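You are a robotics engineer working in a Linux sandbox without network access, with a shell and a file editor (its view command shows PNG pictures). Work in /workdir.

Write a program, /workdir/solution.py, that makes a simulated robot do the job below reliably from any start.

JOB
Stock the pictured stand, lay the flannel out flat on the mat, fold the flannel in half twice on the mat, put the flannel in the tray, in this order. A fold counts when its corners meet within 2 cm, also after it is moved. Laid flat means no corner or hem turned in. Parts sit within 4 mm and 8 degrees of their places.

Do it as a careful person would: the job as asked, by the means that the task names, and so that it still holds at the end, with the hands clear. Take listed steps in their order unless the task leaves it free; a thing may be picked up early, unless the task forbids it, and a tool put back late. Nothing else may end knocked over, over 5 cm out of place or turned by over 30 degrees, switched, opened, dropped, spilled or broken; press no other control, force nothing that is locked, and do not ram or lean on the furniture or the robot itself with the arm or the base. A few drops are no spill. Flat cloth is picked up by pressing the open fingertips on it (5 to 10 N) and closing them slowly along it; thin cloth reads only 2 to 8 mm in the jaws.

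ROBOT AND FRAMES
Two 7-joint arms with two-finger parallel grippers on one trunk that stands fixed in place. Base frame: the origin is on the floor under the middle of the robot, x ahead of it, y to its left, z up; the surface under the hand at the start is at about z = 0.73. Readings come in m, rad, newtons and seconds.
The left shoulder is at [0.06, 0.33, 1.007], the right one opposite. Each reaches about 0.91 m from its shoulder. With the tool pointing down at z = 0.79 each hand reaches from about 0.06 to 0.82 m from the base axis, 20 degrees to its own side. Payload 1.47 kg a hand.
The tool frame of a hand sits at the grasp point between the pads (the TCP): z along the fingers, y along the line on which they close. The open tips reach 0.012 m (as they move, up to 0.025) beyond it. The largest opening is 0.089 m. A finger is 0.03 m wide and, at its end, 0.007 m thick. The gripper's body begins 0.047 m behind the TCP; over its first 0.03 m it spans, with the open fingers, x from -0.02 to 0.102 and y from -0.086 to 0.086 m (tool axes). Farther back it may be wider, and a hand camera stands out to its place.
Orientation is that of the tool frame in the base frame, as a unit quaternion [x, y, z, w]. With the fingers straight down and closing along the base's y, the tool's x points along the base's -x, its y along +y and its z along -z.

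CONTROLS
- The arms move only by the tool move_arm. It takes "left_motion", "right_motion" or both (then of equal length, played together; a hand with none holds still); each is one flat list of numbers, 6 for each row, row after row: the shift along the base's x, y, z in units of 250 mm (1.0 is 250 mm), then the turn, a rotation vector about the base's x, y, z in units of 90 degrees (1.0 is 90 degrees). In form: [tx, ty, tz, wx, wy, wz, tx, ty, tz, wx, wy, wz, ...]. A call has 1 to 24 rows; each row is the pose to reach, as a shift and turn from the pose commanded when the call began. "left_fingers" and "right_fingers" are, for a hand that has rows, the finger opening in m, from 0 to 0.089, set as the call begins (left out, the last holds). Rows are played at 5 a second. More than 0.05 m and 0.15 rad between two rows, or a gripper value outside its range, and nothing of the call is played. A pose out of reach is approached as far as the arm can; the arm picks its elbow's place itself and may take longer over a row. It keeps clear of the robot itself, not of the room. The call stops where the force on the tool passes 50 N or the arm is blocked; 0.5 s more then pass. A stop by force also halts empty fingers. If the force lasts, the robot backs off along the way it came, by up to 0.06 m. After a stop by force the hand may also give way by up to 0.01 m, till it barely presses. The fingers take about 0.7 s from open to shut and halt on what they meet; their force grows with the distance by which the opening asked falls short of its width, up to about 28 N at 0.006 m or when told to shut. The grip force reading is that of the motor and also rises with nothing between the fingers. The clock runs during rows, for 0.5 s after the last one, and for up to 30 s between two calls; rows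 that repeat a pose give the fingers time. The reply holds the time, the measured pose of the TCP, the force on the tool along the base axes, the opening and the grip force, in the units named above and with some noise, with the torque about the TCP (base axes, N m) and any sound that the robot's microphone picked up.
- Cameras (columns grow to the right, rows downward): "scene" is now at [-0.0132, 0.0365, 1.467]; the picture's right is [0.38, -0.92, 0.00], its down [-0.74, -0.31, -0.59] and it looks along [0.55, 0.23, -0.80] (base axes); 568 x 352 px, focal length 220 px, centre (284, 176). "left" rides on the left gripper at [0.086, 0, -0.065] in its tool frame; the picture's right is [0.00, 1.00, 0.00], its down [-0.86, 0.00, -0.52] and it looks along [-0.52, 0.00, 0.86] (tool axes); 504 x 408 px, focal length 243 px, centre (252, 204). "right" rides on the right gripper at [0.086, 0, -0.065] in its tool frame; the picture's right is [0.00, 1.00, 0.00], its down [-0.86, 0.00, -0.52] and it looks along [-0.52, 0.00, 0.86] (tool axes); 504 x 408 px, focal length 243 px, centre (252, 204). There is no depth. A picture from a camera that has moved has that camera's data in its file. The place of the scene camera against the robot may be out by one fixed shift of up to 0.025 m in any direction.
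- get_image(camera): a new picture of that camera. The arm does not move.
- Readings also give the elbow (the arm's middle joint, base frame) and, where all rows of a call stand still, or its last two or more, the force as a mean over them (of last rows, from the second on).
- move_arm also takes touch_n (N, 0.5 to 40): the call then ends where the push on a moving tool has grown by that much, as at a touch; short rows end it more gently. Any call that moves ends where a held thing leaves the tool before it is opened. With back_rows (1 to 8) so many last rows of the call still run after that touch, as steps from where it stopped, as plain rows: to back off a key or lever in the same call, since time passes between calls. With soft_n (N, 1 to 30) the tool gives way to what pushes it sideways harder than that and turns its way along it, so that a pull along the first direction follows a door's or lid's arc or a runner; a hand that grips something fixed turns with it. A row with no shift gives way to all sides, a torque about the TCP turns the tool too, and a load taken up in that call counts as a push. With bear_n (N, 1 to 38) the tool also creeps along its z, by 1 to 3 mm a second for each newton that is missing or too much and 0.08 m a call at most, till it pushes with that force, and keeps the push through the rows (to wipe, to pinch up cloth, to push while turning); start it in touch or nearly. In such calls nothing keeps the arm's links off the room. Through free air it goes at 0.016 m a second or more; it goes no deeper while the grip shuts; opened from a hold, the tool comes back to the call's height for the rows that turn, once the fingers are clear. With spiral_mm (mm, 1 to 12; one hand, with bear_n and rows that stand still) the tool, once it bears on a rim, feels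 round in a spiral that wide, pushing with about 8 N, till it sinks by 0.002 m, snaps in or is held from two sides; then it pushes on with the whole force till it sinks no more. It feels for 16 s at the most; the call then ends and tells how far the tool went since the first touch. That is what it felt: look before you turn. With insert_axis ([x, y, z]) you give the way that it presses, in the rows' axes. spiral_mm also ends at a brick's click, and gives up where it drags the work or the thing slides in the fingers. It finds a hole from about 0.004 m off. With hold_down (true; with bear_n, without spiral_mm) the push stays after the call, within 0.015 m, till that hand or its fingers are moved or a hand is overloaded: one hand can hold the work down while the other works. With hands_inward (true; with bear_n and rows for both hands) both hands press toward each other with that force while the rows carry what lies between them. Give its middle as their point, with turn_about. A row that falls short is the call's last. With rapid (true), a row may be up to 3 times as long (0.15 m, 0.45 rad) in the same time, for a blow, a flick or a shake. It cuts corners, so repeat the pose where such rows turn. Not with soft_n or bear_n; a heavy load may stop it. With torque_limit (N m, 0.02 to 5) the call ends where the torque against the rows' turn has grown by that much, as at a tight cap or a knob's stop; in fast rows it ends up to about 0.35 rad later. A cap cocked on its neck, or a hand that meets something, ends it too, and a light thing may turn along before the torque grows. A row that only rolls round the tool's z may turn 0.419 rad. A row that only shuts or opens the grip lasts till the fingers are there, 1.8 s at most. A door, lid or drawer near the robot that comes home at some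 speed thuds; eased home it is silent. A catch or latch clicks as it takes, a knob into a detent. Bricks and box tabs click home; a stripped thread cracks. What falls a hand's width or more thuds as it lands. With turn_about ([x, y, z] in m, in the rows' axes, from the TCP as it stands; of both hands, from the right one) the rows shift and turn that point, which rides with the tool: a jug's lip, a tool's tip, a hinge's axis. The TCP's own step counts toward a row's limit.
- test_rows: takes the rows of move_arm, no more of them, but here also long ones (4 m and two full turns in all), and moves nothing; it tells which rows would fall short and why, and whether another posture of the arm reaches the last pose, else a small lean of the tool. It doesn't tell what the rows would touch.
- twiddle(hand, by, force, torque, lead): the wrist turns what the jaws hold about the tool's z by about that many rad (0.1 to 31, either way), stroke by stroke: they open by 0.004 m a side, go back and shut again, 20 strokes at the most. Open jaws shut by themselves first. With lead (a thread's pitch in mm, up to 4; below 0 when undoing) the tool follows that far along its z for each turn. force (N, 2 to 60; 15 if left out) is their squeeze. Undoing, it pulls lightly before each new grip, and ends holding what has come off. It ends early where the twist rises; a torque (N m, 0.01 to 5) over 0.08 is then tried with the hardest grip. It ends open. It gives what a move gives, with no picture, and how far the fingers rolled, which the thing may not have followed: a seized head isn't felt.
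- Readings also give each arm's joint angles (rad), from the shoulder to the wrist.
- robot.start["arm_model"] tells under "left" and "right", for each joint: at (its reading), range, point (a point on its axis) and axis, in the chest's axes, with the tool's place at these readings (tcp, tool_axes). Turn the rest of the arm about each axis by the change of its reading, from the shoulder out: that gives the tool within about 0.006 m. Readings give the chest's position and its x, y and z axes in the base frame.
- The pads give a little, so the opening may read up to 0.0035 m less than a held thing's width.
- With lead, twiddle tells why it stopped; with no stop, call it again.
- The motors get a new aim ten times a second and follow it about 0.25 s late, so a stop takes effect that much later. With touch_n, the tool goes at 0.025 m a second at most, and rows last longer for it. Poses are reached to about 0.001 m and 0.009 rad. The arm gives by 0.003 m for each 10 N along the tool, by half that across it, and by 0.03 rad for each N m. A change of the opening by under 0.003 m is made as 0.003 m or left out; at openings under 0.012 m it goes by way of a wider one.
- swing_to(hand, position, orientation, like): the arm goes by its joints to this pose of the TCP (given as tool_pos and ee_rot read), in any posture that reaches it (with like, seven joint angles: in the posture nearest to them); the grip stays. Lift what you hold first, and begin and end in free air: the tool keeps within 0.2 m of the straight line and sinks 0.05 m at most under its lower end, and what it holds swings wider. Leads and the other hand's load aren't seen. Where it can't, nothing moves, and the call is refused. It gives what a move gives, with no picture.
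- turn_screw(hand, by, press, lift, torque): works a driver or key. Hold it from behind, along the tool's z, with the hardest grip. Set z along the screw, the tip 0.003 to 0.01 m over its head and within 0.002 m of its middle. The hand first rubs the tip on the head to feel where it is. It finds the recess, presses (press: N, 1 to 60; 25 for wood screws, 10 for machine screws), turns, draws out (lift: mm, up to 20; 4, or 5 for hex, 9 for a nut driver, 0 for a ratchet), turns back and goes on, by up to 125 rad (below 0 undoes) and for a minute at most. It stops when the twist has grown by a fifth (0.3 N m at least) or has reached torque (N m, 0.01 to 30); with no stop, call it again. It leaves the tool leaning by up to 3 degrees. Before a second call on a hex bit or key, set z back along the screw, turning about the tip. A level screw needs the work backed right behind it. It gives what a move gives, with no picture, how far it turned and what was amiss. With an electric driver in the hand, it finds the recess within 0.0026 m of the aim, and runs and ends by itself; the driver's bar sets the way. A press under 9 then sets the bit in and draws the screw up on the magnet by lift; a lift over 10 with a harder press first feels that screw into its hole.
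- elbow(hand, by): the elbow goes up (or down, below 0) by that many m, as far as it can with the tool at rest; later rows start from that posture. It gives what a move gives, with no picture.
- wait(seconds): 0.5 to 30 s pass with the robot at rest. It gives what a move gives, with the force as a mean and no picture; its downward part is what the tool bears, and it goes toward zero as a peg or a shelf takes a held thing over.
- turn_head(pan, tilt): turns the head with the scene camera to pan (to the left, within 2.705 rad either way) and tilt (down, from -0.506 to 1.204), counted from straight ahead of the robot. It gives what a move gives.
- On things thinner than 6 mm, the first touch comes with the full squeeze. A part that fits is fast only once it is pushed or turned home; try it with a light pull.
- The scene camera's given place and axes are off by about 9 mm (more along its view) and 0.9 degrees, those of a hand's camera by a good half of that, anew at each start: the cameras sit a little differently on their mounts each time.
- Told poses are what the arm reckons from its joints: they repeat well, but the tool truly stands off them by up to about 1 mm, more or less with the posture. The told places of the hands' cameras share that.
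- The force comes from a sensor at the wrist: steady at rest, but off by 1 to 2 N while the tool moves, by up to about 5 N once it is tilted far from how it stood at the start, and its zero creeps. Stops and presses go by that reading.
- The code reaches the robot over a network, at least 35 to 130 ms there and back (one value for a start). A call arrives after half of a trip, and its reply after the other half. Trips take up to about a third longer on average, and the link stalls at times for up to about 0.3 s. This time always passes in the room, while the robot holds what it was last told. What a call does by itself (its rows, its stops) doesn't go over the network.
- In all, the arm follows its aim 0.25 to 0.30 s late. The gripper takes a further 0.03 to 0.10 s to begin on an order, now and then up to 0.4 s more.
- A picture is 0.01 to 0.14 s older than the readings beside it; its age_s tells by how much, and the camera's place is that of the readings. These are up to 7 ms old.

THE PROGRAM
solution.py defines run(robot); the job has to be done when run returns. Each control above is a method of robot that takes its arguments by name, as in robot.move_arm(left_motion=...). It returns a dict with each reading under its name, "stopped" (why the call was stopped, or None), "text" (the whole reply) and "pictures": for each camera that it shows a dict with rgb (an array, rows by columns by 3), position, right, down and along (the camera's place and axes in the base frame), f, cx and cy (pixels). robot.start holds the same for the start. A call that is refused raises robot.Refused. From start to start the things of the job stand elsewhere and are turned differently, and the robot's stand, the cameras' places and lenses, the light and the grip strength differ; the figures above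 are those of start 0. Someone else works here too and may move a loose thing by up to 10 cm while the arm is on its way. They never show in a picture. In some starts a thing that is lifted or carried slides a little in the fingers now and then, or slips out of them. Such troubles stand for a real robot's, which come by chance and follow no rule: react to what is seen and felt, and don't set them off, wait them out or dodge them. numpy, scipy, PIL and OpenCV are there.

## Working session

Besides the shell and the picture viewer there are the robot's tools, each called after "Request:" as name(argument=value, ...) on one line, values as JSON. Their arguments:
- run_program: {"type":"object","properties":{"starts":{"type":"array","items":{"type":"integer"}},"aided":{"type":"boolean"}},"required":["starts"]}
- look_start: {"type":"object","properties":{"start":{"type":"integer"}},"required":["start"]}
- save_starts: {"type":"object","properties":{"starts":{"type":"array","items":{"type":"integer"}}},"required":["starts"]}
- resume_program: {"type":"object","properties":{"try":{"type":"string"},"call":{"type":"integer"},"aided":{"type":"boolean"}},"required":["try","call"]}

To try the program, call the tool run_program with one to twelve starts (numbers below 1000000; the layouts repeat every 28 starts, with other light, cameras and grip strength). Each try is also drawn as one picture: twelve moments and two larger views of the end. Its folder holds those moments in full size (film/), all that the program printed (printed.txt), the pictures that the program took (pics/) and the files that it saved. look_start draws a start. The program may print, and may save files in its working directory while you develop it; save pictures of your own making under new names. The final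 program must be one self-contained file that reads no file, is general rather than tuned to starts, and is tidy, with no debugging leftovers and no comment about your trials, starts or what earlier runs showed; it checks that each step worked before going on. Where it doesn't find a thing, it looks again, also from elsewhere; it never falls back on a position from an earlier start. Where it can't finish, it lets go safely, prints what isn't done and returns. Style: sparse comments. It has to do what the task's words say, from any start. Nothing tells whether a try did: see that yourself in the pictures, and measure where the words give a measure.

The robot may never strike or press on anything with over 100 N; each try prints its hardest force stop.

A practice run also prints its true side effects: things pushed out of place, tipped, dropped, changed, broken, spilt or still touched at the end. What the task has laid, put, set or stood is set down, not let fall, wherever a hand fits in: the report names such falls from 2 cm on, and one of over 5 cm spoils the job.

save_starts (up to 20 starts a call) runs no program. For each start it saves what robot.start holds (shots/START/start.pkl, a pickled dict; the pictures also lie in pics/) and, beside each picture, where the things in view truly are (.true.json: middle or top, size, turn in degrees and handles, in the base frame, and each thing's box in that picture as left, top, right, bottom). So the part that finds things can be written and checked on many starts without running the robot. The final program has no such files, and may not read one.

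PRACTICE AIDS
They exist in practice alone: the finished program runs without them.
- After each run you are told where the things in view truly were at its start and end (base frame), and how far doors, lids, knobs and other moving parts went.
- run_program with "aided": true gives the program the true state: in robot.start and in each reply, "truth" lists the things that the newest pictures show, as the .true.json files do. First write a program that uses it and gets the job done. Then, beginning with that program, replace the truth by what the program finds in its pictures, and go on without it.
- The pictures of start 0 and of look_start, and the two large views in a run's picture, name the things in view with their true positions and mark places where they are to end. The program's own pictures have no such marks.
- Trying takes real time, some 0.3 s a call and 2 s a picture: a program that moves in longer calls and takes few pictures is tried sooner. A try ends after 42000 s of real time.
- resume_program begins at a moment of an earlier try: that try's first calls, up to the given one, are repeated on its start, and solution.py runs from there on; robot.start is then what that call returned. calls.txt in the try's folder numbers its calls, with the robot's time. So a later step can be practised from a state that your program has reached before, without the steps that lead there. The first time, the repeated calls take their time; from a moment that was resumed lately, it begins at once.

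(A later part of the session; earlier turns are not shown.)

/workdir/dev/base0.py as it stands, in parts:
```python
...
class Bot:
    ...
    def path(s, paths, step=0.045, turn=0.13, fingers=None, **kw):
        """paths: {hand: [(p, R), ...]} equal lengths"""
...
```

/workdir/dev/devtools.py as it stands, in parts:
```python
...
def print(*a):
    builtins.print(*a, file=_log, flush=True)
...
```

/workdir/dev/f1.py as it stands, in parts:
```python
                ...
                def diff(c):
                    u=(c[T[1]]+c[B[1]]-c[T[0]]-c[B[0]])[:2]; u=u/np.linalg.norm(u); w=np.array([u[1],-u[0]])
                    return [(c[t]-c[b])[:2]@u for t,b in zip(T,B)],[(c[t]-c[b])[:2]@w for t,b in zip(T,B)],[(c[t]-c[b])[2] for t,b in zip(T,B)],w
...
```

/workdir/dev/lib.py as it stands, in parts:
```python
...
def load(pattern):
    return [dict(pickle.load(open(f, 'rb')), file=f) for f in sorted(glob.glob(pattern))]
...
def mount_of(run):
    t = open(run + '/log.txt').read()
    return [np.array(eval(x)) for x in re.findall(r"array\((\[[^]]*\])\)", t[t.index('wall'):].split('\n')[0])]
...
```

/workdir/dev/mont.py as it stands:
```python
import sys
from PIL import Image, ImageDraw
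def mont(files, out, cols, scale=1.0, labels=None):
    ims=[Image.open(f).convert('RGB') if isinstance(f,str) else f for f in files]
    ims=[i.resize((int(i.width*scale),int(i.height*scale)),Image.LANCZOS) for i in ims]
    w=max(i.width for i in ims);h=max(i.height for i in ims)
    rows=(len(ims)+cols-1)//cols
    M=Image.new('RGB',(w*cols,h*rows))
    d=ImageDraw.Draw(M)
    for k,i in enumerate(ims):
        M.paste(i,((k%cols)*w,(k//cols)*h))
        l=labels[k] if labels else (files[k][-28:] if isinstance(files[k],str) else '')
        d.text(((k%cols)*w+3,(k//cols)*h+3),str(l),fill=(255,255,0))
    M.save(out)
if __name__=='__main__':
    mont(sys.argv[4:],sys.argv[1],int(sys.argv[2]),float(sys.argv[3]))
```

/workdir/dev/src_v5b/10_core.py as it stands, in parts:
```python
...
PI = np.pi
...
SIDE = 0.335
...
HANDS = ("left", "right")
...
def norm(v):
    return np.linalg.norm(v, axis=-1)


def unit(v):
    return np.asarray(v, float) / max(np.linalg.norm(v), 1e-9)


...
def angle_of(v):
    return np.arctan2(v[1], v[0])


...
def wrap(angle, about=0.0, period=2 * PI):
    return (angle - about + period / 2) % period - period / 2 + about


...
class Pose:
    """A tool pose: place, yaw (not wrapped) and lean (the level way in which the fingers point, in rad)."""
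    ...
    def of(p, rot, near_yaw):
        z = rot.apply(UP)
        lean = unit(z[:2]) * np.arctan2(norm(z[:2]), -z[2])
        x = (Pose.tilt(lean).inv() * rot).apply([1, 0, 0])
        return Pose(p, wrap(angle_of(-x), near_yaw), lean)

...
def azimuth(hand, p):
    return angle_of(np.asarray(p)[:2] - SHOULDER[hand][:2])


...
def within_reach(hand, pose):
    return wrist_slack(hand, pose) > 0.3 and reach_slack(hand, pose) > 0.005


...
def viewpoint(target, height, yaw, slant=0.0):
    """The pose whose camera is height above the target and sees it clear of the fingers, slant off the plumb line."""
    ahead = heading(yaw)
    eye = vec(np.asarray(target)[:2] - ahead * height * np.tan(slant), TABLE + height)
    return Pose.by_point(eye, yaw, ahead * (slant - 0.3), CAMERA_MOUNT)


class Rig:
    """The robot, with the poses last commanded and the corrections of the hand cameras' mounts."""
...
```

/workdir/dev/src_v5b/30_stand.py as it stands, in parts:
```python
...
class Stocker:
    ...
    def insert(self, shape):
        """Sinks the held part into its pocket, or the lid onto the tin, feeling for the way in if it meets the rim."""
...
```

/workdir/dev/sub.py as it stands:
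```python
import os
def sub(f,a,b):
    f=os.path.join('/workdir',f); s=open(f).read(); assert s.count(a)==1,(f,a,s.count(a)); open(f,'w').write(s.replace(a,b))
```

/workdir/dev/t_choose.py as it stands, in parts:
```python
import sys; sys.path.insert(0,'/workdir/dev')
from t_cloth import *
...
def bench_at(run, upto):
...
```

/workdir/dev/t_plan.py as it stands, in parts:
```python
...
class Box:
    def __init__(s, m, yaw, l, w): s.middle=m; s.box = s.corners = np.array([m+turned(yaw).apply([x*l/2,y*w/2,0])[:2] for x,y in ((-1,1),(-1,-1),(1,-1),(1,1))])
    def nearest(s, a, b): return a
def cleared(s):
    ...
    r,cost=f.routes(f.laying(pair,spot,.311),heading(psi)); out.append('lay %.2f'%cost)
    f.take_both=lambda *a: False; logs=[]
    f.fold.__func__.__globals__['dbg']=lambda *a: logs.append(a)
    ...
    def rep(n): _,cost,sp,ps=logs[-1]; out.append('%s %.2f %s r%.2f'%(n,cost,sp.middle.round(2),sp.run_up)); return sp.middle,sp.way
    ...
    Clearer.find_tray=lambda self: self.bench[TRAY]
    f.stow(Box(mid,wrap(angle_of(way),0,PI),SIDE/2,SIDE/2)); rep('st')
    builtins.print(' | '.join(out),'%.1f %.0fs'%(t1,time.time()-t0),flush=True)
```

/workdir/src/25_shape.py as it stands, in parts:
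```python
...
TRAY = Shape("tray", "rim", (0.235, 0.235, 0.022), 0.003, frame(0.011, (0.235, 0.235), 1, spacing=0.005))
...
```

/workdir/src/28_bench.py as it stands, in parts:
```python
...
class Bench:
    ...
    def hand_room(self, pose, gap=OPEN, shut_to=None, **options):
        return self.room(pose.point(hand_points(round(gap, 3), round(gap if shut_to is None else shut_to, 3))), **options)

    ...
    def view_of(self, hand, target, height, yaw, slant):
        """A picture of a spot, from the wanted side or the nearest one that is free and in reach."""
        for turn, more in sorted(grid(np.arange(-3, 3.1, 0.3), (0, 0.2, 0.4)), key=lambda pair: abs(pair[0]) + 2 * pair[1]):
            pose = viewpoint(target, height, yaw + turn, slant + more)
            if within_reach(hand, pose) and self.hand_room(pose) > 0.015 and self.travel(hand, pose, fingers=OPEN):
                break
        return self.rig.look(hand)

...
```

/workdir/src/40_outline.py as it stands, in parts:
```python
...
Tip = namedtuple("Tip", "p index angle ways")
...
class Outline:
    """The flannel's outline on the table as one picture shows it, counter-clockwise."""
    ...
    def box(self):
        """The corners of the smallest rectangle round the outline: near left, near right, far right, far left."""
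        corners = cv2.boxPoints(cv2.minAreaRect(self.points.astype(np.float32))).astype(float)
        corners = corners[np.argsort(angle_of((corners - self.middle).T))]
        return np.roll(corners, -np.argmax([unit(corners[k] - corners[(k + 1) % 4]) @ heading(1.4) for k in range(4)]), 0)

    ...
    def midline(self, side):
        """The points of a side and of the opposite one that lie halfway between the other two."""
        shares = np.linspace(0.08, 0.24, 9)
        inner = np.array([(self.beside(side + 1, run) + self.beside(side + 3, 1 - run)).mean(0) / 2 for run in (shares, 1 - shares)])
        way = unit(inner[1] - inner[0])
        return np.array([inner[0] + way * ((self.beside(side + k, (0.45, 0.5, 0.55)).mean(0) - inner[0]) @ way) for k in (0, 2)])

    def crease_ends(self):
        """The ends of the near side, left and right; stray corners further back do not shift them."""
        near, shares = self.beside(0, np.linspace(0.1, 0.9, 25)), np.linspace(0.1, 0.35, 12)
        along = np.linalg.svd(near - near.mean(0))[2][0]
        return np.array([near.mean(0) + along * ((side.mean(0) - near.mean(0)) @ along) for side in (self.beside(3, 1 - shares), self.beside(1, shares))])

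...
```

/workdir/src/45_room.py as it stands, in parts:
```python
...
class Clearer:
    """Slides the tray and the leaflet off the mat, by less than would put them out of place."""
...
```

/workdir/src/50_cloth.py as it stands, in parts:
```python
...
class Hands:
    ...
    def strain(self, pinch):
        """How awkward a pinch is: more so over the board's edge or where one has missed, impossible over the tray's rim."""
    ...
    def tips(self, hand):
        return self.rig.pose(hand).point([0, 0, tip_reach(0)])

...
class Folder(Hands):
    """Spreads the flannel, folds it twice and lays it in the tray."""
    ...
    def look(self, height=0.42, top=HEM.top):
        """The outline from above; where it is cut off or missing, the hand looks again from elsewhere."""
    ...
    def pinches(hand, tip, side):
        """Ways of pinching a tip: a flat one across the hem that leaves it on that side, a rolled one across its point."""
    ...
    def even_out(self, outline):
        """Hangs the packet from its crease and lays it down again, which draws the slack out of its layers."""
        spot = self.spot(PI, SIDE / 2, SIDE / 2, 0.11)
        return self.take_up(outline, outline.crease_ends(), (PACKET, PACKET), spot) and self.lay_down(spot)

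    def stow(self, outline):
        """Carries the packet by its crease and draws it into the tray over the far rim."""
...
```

View /workdir/view/a.png

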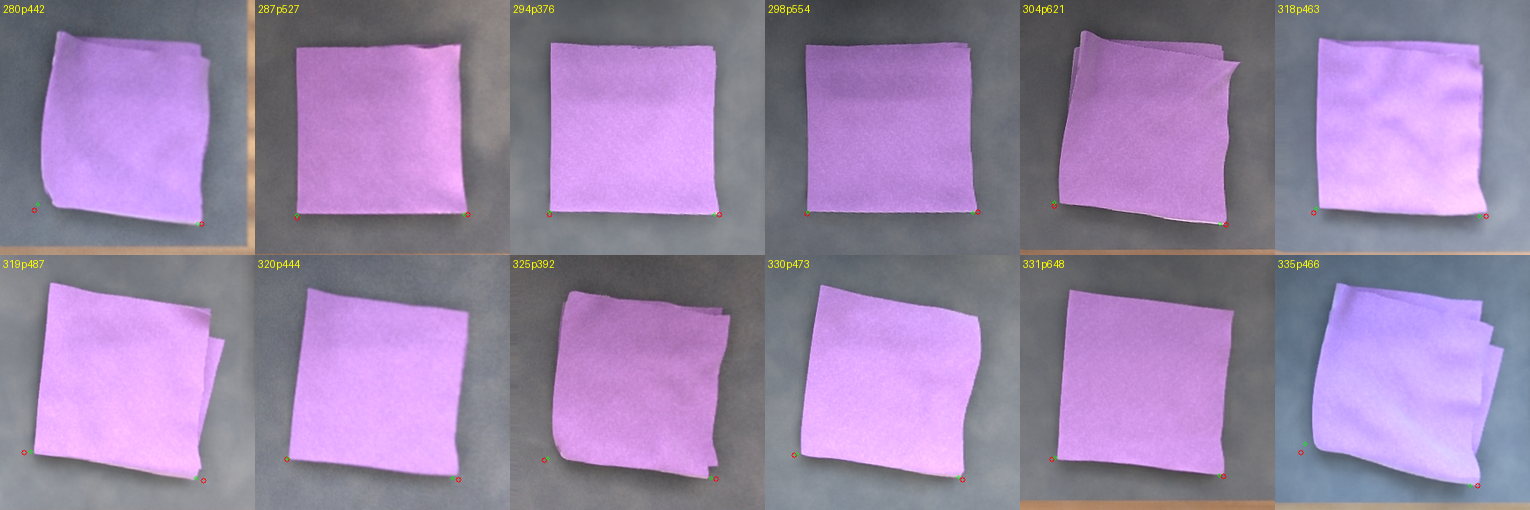

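```bash
cd /workdir; cat > dev/t_mock.py <<'E'
"""Runs Folder.run on a robot that just follows, with recorded pictures."""
import sys; sys.path.insert(0,'/workdir/dev')
from t_choose import *
import lib, builtins
lib.dbg=lambda *a: builtins.print(*a)
run='/workdir/runs/048_start331'; P=lambda n: load(run+'/p%03d*.pkl'%n)[0]
def look_pics():
    return [int(f.split('/p')[-1][:3]) for f in sorted(glob.glob(run+'/p*view_of.pkl')) if pickle.load(open(f,'rb'))['by'][1] in('run','_run')]
print(look_pics())
class Mock:
    class Refused(Exception): pass
    def __init__(s):
        s.start=dict(P(573)['state'],text='',stopped=None); s.now=dict(s.start); s.pic=None; s.gaps=iter(())
    def move_arm(s,**k):
        n=dict(s.now)
        for h in HANDS:
            if h+'_motion' in k:
                r=np.array(k[h+'_motion']).reshape(-1,6); assert len(r)<=24
                d=np.diff(np.vstack([np.zeros(6),r]),axis=0); assert norm(d[:,:3]).max()*.25<.0501,d
                n[h+'_tool_pos']=n[h+'_tool_pos']+r[-1,:3]*.25; n[h+'_ee_rot']=(Rot.from_rotvec(r[-1,3:]*PI/2)*Rot.from_quat(n[h+'_ee_rot'])).as_quat()
                yaw=Pose.of(n[h+'_tool_pos'],Rot.from_quat(n[h+'_ee_rot']),azimuth(h,n[h+'_tool_pos'])-PI).yaw
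                j=[0,0,0,0,0,0,(yaw-azimuth(h,n[h+'_tool_pos'])+PI)*(1 if h=='left' else -1)]; n[h+'_joint angles']=j
                n[h+'_mean force']=[0,0,k.get('bear_n',0)]; n['t']+=0
                if h+'_fingers' in k: n[h+'_finger_gap']=k[h+'_fingers'] or next(s.gaps,.004)
                rows=len(r)
        n['t']+=rows/5+.7; s.now=n; return n
    def test_rows(s,**k): return {'text':'every row is in reach'}
    def elbow(s,**k): return s.now
    def get_image(s,camera): return {'pictures':{camera:s.pic}}
for gaps in ([],[.004]*4+[.002,.004]+[.004]*5+[.0024,.0024,.004]):
    b=bench_at(run,run+'/p573'); m=Mock(); m.gaps=iter(gaps); b.rig=Rig(m); b.rig.mount=dict(zip(HANDS,mount_of(run)))
    f=Folder(b); seq=iter([look_pics()[0],297,573,605,648,648,688] if not gaps else [483,297,573,573,573,605,648,648,688]); look=f.look
    def lk(*a):
        m.pic=P(next(seq)); return look(*a)
    f.look=lk; tray=b[TRAY]; Clearer.run=lambda s:0; Clearer.find_tray=lambda s:tray; Outline.unmoved=lambda s,v:True
    t0=time.time()
    try: f.run()
    except StopIteration: print('out of pictures')
    print('cpu',time.time()-t0)
E
python3 dev/t_mock.py 2>&1 | cut -c1-200
python3 - <<'E'
import sys; sys.path.insert(0,'/workdir/dev')
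from sub import sub
sub('dev/t_plan.py',"    def nearest(s, a, b): return a","    def midline(s,k): return np.array([s.box[k]+s.box[(k+1)%4],s.box[(k+2)%4]+s.box[(k+3)%4]])/2\n    def crease_ends(s): return s.box[:2]")
sub('dev/t_plan.py',"    f.stow(Box","    f.even_out(Box(mid,wrap(angle_of(way),0,PI),SIDE/2,SIDE/2)); mid,way=rep('ev')\n    f.stow(Box")
sub('dev/t_plan.py',"    f.take_both=","    o.tips=[Tip(C[k],0,PI/2,{1:unit(C[(k+1)%4]-C[k]),-1:unit(C[k-1]-C[k])}) for k in range(4)]; out.append('flip '+' '.join('%.1f'%min(f.strain(p) for p in f.pinches(h,o.tips[k],sd)) for h,k,sd in (('right',2,1),('left',3,-1))))\n    vp=[viewpoint(C[2],.13,-1+t,1.0) for t in (0,-.3,.3)]; out.append('vp '+''.join('01'[bool(within_reach('left',p) and b.hand_room(p)>.015)] for p in vp))\n    f.take_both=")
E
```

```text
[251, 254, 294, 297, 337, 368, 449, 483, 525, 528, 573, 605, 648, 688]
outline 0.286 uneven 239.2 [0.1858 0.2564]  fill 0.674 False
spot [-0.0187  0.0334] Spot(middle=array([0.4313, 0.2284]), way=array([-1.,  0.]), run_up=np.float64(0.07848473207696348))
choose 6.02 [('left', array([0.337 , 0.2634]), np.float64(-3.41), np.True_, ''), ('right', array([0.5537, 0.1741]), np.float64(-3.05), np.True_, '')]
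near left [ 0.0815 -0.3721] 
  aloft left 5.9
  aloft left 2.7
  shut [0.004]
pinch True ['left'] [0.004]
near right None 
  aloft right 5.9
  aloft right 2.7
  shut [0.004]
pinch True ['right'] [0.004]
stretched 0.19739671673072468 0.3190045297484034 0.004 0.004
outline 0.983 uneven 12.1 [0.3366 0.3404]  fill 0.963 True
STEP lay the flannel out flat -> 0 t=908
spot [-0.0187  0.0334] Spot(middle=array([0.4313, 0.2284]), way=array([-1.,  0.]), run_up=np.float64(0.07848473207696348))
choose 0.53 [('left', array([0.5778, 0.4188]), np.float64(-1.57), np.True_, ''), ('right', array([0.5836, 0.0862]), np.float64(-4.71), np.True_, '')]
near left [-0.     -0.4521] 
  aloft left 5.9
  aloft left 2.7
  shut [0.004]
pinch True ['left'] [0.004]
near right [-8.4012 -4.316 ] 
  aloft right 5.9
  aloft right 2.7
  shut [0.004]
pinch True ['right'] [0.004]
stretched 0.304 0.3190045297484034 0.004 0.004
outline 1.016 uneven 2.8 [0.3396 0.3408]  fill 0.985 True
curl 0.3 shear 1.6 
STEP lay the flannel out flat -> 1 t=985
plan 0.0 Spot(middle=array([0.4406, 0.2198]), way=array([0., 1.]), run_up=0.11) [(array([0.602 , 0.2287]), np.float64(-3.14)), (array([0.2657, 0.2285]), np.float64(0.0))]
  shut [0.004, 0.004]
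pinch True ['left', 'right'] [0.004, 0.004]
outline 0.515 uneven 165.9 [0.1735 0.3408]  fill 0.978 True
STEP fold the flannel once -> 2 t=1027
plan 0.0 Spot(middle=array([0.3742, 0.1702]), way=array([-1.,  0.]), run_up=0.11) [(array([0.4415, 0.3002]), np.float64(-1.57)), (array([0.4419, 0.1306]), np.float64(-4.71))]
  shut [0.004]
pinch True ['left'] [0.004]
  shut [0.004]
pinch True ['right'] [0.004]
outline 0.260 uneven 247.9 [0.1759 0.1745]  fill 0.951 True
STEP fold the flannel again -> 3 t=1083
plan 0.12 Spot(middle=array([0.3742, 0.1702]), way=array([-1.,  0.]), run_up=0.11) [(array([0.2925, 0.2575]), np.float64(-1.68)), (array([0.2746, 0.0902]), np.float64(-4.82))]
  shut [0.004, 0.004]
pinch True ['left', 'right'] [0.004, 0.004]
outline 0.260 uneven 247.9 [0.1759 0.1745]  fill 0.951 True
STEP bring the flannel's corners together -> 3 t=1129
plan 0.12 Spot(middle=array([0.3742, 0.1702]), way=array([-1.,  0.]), run_up=0.11) [(array([0.2925, 0.2575]), np.float64(-1.68)), (array([0.2746, 0.0902]), np.float64(-4.82))]
  shut [0.004, 0.004]
pinch True ['left', 'right'] [0.004, 0.004]
outline 0.257 uneven 249.0 [0.1708 0.1722]  fill 0.980 True
STEP bring the flannel's corners together -> 4 t=1178
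plan 12 Spot(middle=array([ 0.399, -0.114]), way=array([-0.9877, -0.1564]), run_up=0.08) None
out of pictures
cpu 5.044146537780762
outline 0.503 uneven 190.4 [0.1854 0.342 ]  fill 0.891 True
spot [-0.0187  0.0334] Spot(middle=array([0.4313, 0.2284]), way=array([-1.,  0.]), run_up=np.float64(0.07848473207696348))
choose 0.30 [('right', array([0.2689, 0.0762]), np.float64(-2.99), np.True_, ''), ('left', array([0.5906, 0.1727]), np.float64(-2.57), np.True_, '')]
near right [-12.7165  -8.0428] 
  aloft right 5.9
  aloft right 2.7
  shut [0.004]
pinch True ['right'] [0.004]
near left [-0.4064  1.1302] 
  aloft left 5.9
  aloft left 2.7
  shut [0.004]
pinch True ['left'] [0.004]
stretched 0.304 0.3190045297484034 0.004 0.004
outline 0.983 uneven 12.1 [0.3366 0.3404]  fill 0.963 True
STEP lay the flannel out flat -> 0 t=889
spot [-0.0187  0.0334] Spot(middle=array([0.4313, 0.2284]), way=array([-1.,  0.]), run_up=np.float64(0.07848473207696348))
choose 0.53 [('left', array([0.5778, 0.4188]), np.float64(-1.57), np.True_, ''), ('right', array([0.5836, 0.0862]), np.float64(-4.71), np.True_, '')]
near left [-0.     -0.4521] 
  aloft left 5.9
  aloft left 2.7
  shut [0.004]
pinch True ['left'] [0.004]
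near right [-8.4012 -4.316 ] 
  aloft right 5.9
  aloft right 2.7
  shut [0.004]
pinch True ['right'] [0.004]
stretched 0.304 0.3190045297484034 0.004 0.004
outline 1.016 uneven 2.8 [0.3396 0.3408]  fill 0.985 True
curl 0.3 shear 1.6 
STEP lay the flannel out flat -> 1 t=966
plan 0.0 Spot(middle=array([0.4406, 0.2198]), way=array([0., 1.]), run_up=0.11) [(array([0.602 , 0.2287]), np.float64(-3.14)), (array([0.2657, 0.2285]), np.float64(0.0))]
  shut [0.002, 0.004]
pinch True ['left', 'right'] [0.002, 0.004]
outline 1.007 uneven 3.9 [0.3372 0.3396]  fill 0.987 True
STEP fold the flannel once -> 0 t=1001
spot [-0.0187  0.0334] Spot(middle=array([0.4313, 0.2284]), way=array([-1.,  0.]), run_up=np.float64(0.07848473207696348))
choose 0.54 [('left', array([0.6034, 0.3955]), np.float64(-1.69), np.True_, ''), ('right', array([0.5997, 0.0641]), np.float64(-4.71), np.True_, '')]
near left [ 0.3089 -0.3845] 
  aloft left 5.9
  aloft left 2.7
  shut [0.004]
pinch True ['left'] [0.004]
near right [-7.2007 -5.0758] 
  aloft right 5.9
  aloft right 2.7
  shut [0.004]
pinch True ['right'] [0.004]
stretched 0.304 0.3190045297484034 0.004 0.004
outline 1.016 uneven 2.8 [0.3396 0.3408]  fill 0.985 True
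curl 0.3 shear 1.6 
STEP lay the flannel out flat -> 1 t=1077
plan 0.0 Spot(middle=array([0.4406, 0.2198]), way=array([0., 1.]), run_up=0.11) [(array([0.602 , 0.2287]), np.float64(-3.14)), (array([0.2657, 0.2285]), np.float64(0.0))]
  shut [0.004, 0.004]
pinch True ['left', 'right'] [0.004, 0.004]
outline 0.515 uneven 165.9 [0.1735 0.3408]  fill 0.978 True
STEP fold the flannel once -> 2 t=1120
plan 0.0 Spot(middle=array([0.3742, 0.1702]), way=array([-1.,  0.]), run_up=0.11) [(array([0.4415, 0.3002]), np.float64(-1.57)), (array([0.4419, 0.1306]), np.float64(-4.71))]
  shut [0.004]
pinch True ['left'] [0.004]
  shut [0.0024]
pinch True ['right'] [0.0024]
  shut [0.0024]
pinch True ['right'] [0.0024]
  shut [0.004]
pinch True ['right'] [0.004]
outline 0.260 uneven 247.9 [0.1759 0.1745]  fill 0.951 True
STEP fold the flannel again -> 3 t=1198
plan 0.12 Spot(middle=array([0.3742, 0.1702]), way=array([-1.,  0.]), run_up=0.11) [(array([0.2925, 0.2575]), np.float64(-1.68)), (array([0.2746, 0.0902]), np.float64(-4.82))]
  shut [0.004, 0.004]
pinch True ['left', 'right'] [0.004, 0.004]
outline 0.260 uneven 247.9 [0.1759 0.1745]  fill 0.951 True
STEP bring the flannel's corners together -> 3 t=1244
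plan 0.12 Spot(middle=array([0.3742, 0.1702]), way=array([-1.,  0.]), run_up=0.11) [(array([0.2925, 0.2575]), np.float64(-1.68)), (array([0.2746, 0.0902]), np.float64(-4.82))]
  shut [0.004, 0.004]
pinch True ['left', 'right'] [0.004, 0.004]
outline 0.257 uneven 249.0 [0.1708 0.1722]  fill 0.980 True
STEP bring the flannel's corners together -> 4 t=1292
plan 12 Spot(middle=array([ 0.399, -0.114]), way=array([-0.9877, -0.1564]), run_up=0.08) None
out of pictures
cpu 5.5357139110565186
```

```bash
cd /workdir; (python3 dev/t_plan.py $(seq 0 13) > /tmp/pa.txt 2>&1 &  python3 dev/t_plan.py $(seq 14 27) > /tmp/pb.txt 2>&1; wait); cat /tmp/pa.txt /tmp/pb.txt | cut -c1-230
```

```text
Traceback (most recent call last):
  File "/workdir/dev/t_plan.py", line 28, in <module>
    f.fold.__func__.__globals__['dbg']=lambda *a: logs.append(a)
    ^^^^^^
AttributeError: 'Folder' object has no attribute 'fold'. Did you mean: 'holds'?
Traceback (most recent call last):
  File "/workdir/dev/t_plan.py", line 28, in <module>
    f.fold.__func__.__globals__['dbg']=lambda *a: logs.append(a)
    ^^^^^^
AttributeError: 'Folder' object has no attribute 'fold'. Did you mean: 'holds'?
```

```bash
cd /workdir; sed -i 's/f\.fold\.__func__/f.spot.__func__/' dev/t_plan.py dev/t_choose.py; (python3 dev/t_plan.py $(seq 0 13) > /tmp/pa.txt 2>&1 &  python3 dev/t_plan.py $(seq 14 27) > /tmp/pb.txt 2>&1; wait); cat /tmp/pa.txt /tmp/pb.txt | cut -c1-230
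```

```text
 0 | [0.5  0.23] -0.00 in 0.033 r0.08 | lay 0.57 | flip inf 0.0 | vp 111 | f1 0.00 [0.5 0.2] r0.11 | f2 0.01 [0.42 0.16] r0.11 | ev 0.01 [0.42 0.16] r0.11 | st 0.01 [ 0.45 -0.13] r0.08 0.6 2s
 1 | [0.45 0.21] -0.00 in 0.033 r0.08 | lay 0.29 | flip 0.0 0.0 | vp 110 | f1 0.00 [0.45 0.21] r0.11 | f2 0.00 [0.39 0.16] r0.11 | ev 0.00 [0.39 0.16] r0.11 | st 0.00 [ 0.41 -0.12] r0.08 0.4 2s
 2 | [0.45 0.21] -0.00 in 0.037 r0.08 | lay 0.32 | flip 0.0 0.0 | vp 110 | f1 0.00 [0.45 0.18] r0.11 | f2 0.00 [0.39 0.16] r0.11 | ev 0.00 [0.39 0.16] r0.11 | st 0.00 [ 0.44 -0.14] r0.08 0.4 3s
 3 | [0.42 0.2 ] -0.00 in 0.005 r0.04 | lay 0.09 | flip 1.1 0.0 | vp 110 | f1 0.68 [0.42 0.17] r0.11 | f2 0.00 [0.39 0.16] r0.11 | ev 0.00 [0.39 0.16] r0.11 | st 0.00 [ 0.37 -0.15] r0.08 0.7 2s
 4 | [0.5  0.26] -0.00 in 0.033 r0.08 | lay 0.70 | flip inf 0.0 | vp 111 | f1 0.00 [0.5  0.23] r0.11 | f2 0.04 [0.42 0.18] r0.11 | ev 0.04 [0.42 0.18] r0.11 | st 0.01 [ 0.5  -0.08] r0.08 0.5 2s
 5 | [0.44 0.2 ] -0.00 in 0.028 r0.08 | lay 0.20 | flip 0.0 0.0 | vp 110 | f1 0.00 [0.45 0.17] r0.11 | f2 0.00 [0.39 0.16] r0.11 | ev 0.00 [0.39 0.16] r0.11 | st 0.04 [ 0.4  -0.18] r0.08 0.4 2s
 6 | [0.45 0.2 ] -0.00 in 0.037 r0.08 | lay 0.32 | flip 0.0 0.0 | vp 110 | f1 0.00 [0.45 0.17] r0.11 | f2 0.00 [0.39 0.16] r0.11 | ev 0.00 [0.39 0.16] r0.11 | st 0.00 [ 0.42 -0.15] r0.08 0.5 2s
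 7 | [0.45 0.3 ] -0.00 in 0.037 r0.08 | lay 0.56 | flip inf 0.0 | vp 111 | f1 0.30 [0.45 0.27] r0.11 | f2 0.04 [0.39 0.22] r0.11 | ev 0.04 [0.39 0.22] r0.11 | st 0.00 [ 0.4  -0.06] r0.08 0.5 2s
 8 | [0.45 0.26] -0.00 in 0.033 r0.08 | lay 0.43 | flip 0.0 0.0 | vp 111 | f1 0.00 [0.45 0.23] r0.11 | f2 0.01 [0.39 0.2 ] r0.11 | ev 0.01 [0.39 0.2 ] r0.11 | st 0.01 [ 0.46 -0.1 ] r0.08 0.4 2s
 9 | [0.43 0.19] -0.00 in 0.019 r0.07 | lay 0.16 | flip 0.0 0.0 | vp 110 | f1 0.19 [0.44 0.16] r0.11 | f2 0.00 [0.39 0.16] r0.11 | ev 0.00 [0.39 0.16] r0.11 | st 0.00 [ 0.41 -0.16] r0.08 0.4 2s
10 | [0.5 0.3] -0.00 in 0.037 r0.08 | lay 1.06 | flip inf 0.0 | vp 111 | f1 0.30 [0.5  0.27] r0.11 | f2 0.09 [0.42 0.22] r0.11 | ev 0.07 [0.42 0.22] r0.11 | st 0.00 [ 0.47 -0.05] r0.08 0.4 2s
11 | [0.43 0.31] -0.00 in 0.014 r0.06 | lay 0.49 | flip inf 0.0 | vp 111 | f1 0.50 [0.44 0.3 ] r0.11 | f2 0.07 [0.39 0.25] r0.11 | ev 0.07 [0.39 0.25] r0.11 | st 0.00 [ 0.47 -0.02] r0.08 0.4 2s
12 | [0.44 0.22] -0.00 in 0.028 r0.08 | lay 0.29 | flip 0.0 0.0 | vp 110 | f1 0.00 [0.45 0.21] r0.11 | f2 0.00 [0.39 0.16] r0.11 | ev 0.00 [0.39 0.16] r0.11 | st 0.00 [ 0.44 -0.11] r0.08 0.4 2s
13 | [0.43 0.18] -0.00 in 0.014 r0.06 | lay 0.12 | flip 0.0 0.0 | vp 110 | f1 0.34 [0.43 0.16] r0.11 | f2 0.00 [0.39 0.16] r0.11 | ev 0.00 [0.39 0.16] r0.11 | st 0.00 [ 0.4  -0.18] r0.08 0.5 2s
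14 | [0.42 0.29] -0.00 in 0.009 r0.08 | lay 0.38 | flip 0.0 0.0 | vp 111 | f1 0.42 [0.44 0.28] r0.11 | f2 0.07 [0.39 0.23] r0.11 | ev 0.07 [0.39 0.23] r0.11 | st 0.00 [ 0.38 -0.04] r0.08 0.6 3s
15 | [0.45 0.18] -0.00 in 0.037 r0.08 | lay 0.20 | flip 0.0 0.0 | vp 110 | f1 0.00 [0.45 0.16] r0.11 | f2 0.00 [0.39 0.16] r0.11 | ev 0.00 [0.39 0.16] r0.11 | st 0.00 [ 0.37 -0.18] r0.08 0.6 3s
16 | [0.43 0.21] -0.00 in 0.014 r0.07 | lay 0.19 | flip 0.0 0.0 | vp 110 | f1 0.00 [0.43 0.2 ] r0.11 | f2 0.00 [0.39 0.16] r0.11 | ev 0.00 [0.39 0.16] r0.11 | st 0.00 [ 0.4  -0.13] r0.08 0.7 3s
17 | [0.45 0.2 ] -0.00 in 0.033 r0.08 | lay 0.26 | flip 0.0 0.0 | vp 110 | f1 0.00 [0.45 0.17] r0.11 | f2 0.00 [0.39 0.16] r0.11 | ev 0.00 [0.39 0.16] r0.11 | st 0.00 [ 0.41 -0.15] r0.08 0.6 3s
18 | [0.44 0.22] -0.00 in 0.023 r0.08 | lay 0.29 | flip 0.0 0.0 | vp 111 | f1 0.00 [0.45 0.22] r0.11 | f2 0.01 [0.39 0.17] r0.11 | ev 0.01 [0.39 0.17] r0.11 | st 0.01 [ 0.47 -0.1 ] r0.08 0.6 3s
19 | [0.43 0.33] -0.00 in 0.014 r0.08 | lay 0.65 | flip inf 0.0 | vp 111 | f1 0.53 [0.45 0.3 ] r0.07 | f2 0.16 [0.39 0.28] r0.11 | ev 0.12 [0.39 0.28] r0.11 | st 0.00 [0.41 0.02] r0.08 0.6 3s
20 | [0.45 0.21] -0.00 in 0.033 r0.08 | lay 0.29 | flip 0.0 0.0 | vp 110 | f1 0.00 [0.45 0.18] r0.11 | f2 0.00 [0.39 0.16] r0.11 | ev 0.00 [0.39 0.16] r0.11 | st 0.00 [ 0.43 -0.14] r0.08 0.6 3s
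21 | [0.43 0.23] -0.00 in 0.014 r0.08 | lay 0.29 | flip 0.0 0.0 | vp 111 | f1 0.00 [0.45 0.23] r0.11 | f2 0.01 [0.39 0.18] r0.11 | ev 0.01 [0.39 0.18] r0.11 | st 0.00 [ 0.37 -0.09] r0.08 0.6 2s
22 | [0.42 0.14] -0.00 in 0.009 r0.08 | lay 0.10 | flip 0.0 0.0 | vp 110 | f1 0.00 [0.44 0.16] r0.11 | f2 0.00 [0.39 0.16] r0.11 | ev 0.00 [0.39 0.16] r0.11 | st 0.00 [ 0.42 -0.17] r0.08 0.6 2s
23 | [0.44 0.23] -0.00 in 0.019 r0.08 | lay 0.29 | flip 0.0 0.0 | vp 111 | f1 0.00 [0.45 0.22] r0.11 | f2 0.01 [0.39 0.17] r0.11 | ev 0.01 [0.39 0.17] r0.11 | st 0.00 [ 0.4  -0.12] r0.08 0.6 2s
24 | [0.43 0.22] -0.00 in 0.019 r0.07 | lay 0.26 | flip 0.0 0.0 | vp 111 | f1 0.00 [0.44 0.21] r0.11 | f2 0.00 [0.39 0.16] r0.11 | ev 0.00 [0.39 0.16] r0.11 | st 0.00 [ 0.42 -0.12] r0.08 0.5 2s
25 | [0.43 0.22] -0.00 in 0.019 r0.08 | lay 0.26 | flip 0.0 0.4 | vp 110 | f1 0.00 [0.45 0.22] r0.11 | f2 0.01 [0.39 0.17] r0.11 | ev 0.01 [0.39 0.17] r0.11 | st 0.00 [ 0.42 -0.1 ] r0.08 0.4 2s
26 | [0.45 0.2 ] -0.00 in 0.037 r0.08 | lay 0.29 | flip 0.0 0.0 | vp 110 | f1 0.00 [0.45 0.17] r0.11 | f2 0.00 [0.39 0.16] r0.11 | ev 0.00 [0.39 0.16] r0.11 | st 0.07 [ 0.4  -0.18] r0.08 0.4 2s
27 | [0.42 0.24] -0.00 in 0.009 r0.05 | lay 0.19 | flip 0.0 0.0 | vp 111 | f1 0.42 [0.43 0.24] r0.11 | f2 0.01 [0.39 0.2 ] r0.11 | ev 0.01 [0.39 0.2 ] r0.11 | st 0.00 [ 0.38 -0.08] r0.08 0.5 2s
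```

```bash
cd /workdir && cat dev/build.sh && cat dev/exp_c3.py && wc -l src/*
```

```text
#!/bin/bash
# build.sh -> final program (dbg lines stripped);  build.sh exp.py -> dev program
cd /workdir
if [ -z "$1" ]; then cat src/*.py | grep -vE '^\s*dbg(_look)?\(' > solution.py; else cat src/*.py dev/devtools.py "$@" > solution.py; fi
python3 -c "import ast;ast.parse(open('solution.py').read())"

_run = run
class Capped(Spy):
    def __getattr__(s, name):
        if s.last['t'] > 1100: raise Trouble('time cap')
        return Spy.__getattr__(s, name)
_survey = Bench.survey
def _told(bench):
    _survey(bench)
    print(errors(bench), '\nwall', bench.wall - bench[MAT].p[1], bench.rig.mount)
Bench.survey = _told
_stock = Stocker.run
def _stocked(self):
    _stock(self); print('STOCKED t=%.0f' % self.rig.now['t'])
Stocker.run = _stocked
def run(robot):
    spy = Capped(robot)
    _run(spy)
    builtins.print('end t=%.0f' % spy.last['t'], cloth_truth())
   286 src/10_core.py
   127 src/20_view.py
   342 src/25_shape.py
   131 src/28_bench.py
   436 src/30_stand.py
   154 src/40_outline.py
   121 src/45_room.py
   566 src/50_cloth.py
    22 src/90_main.py
  2185 total
```

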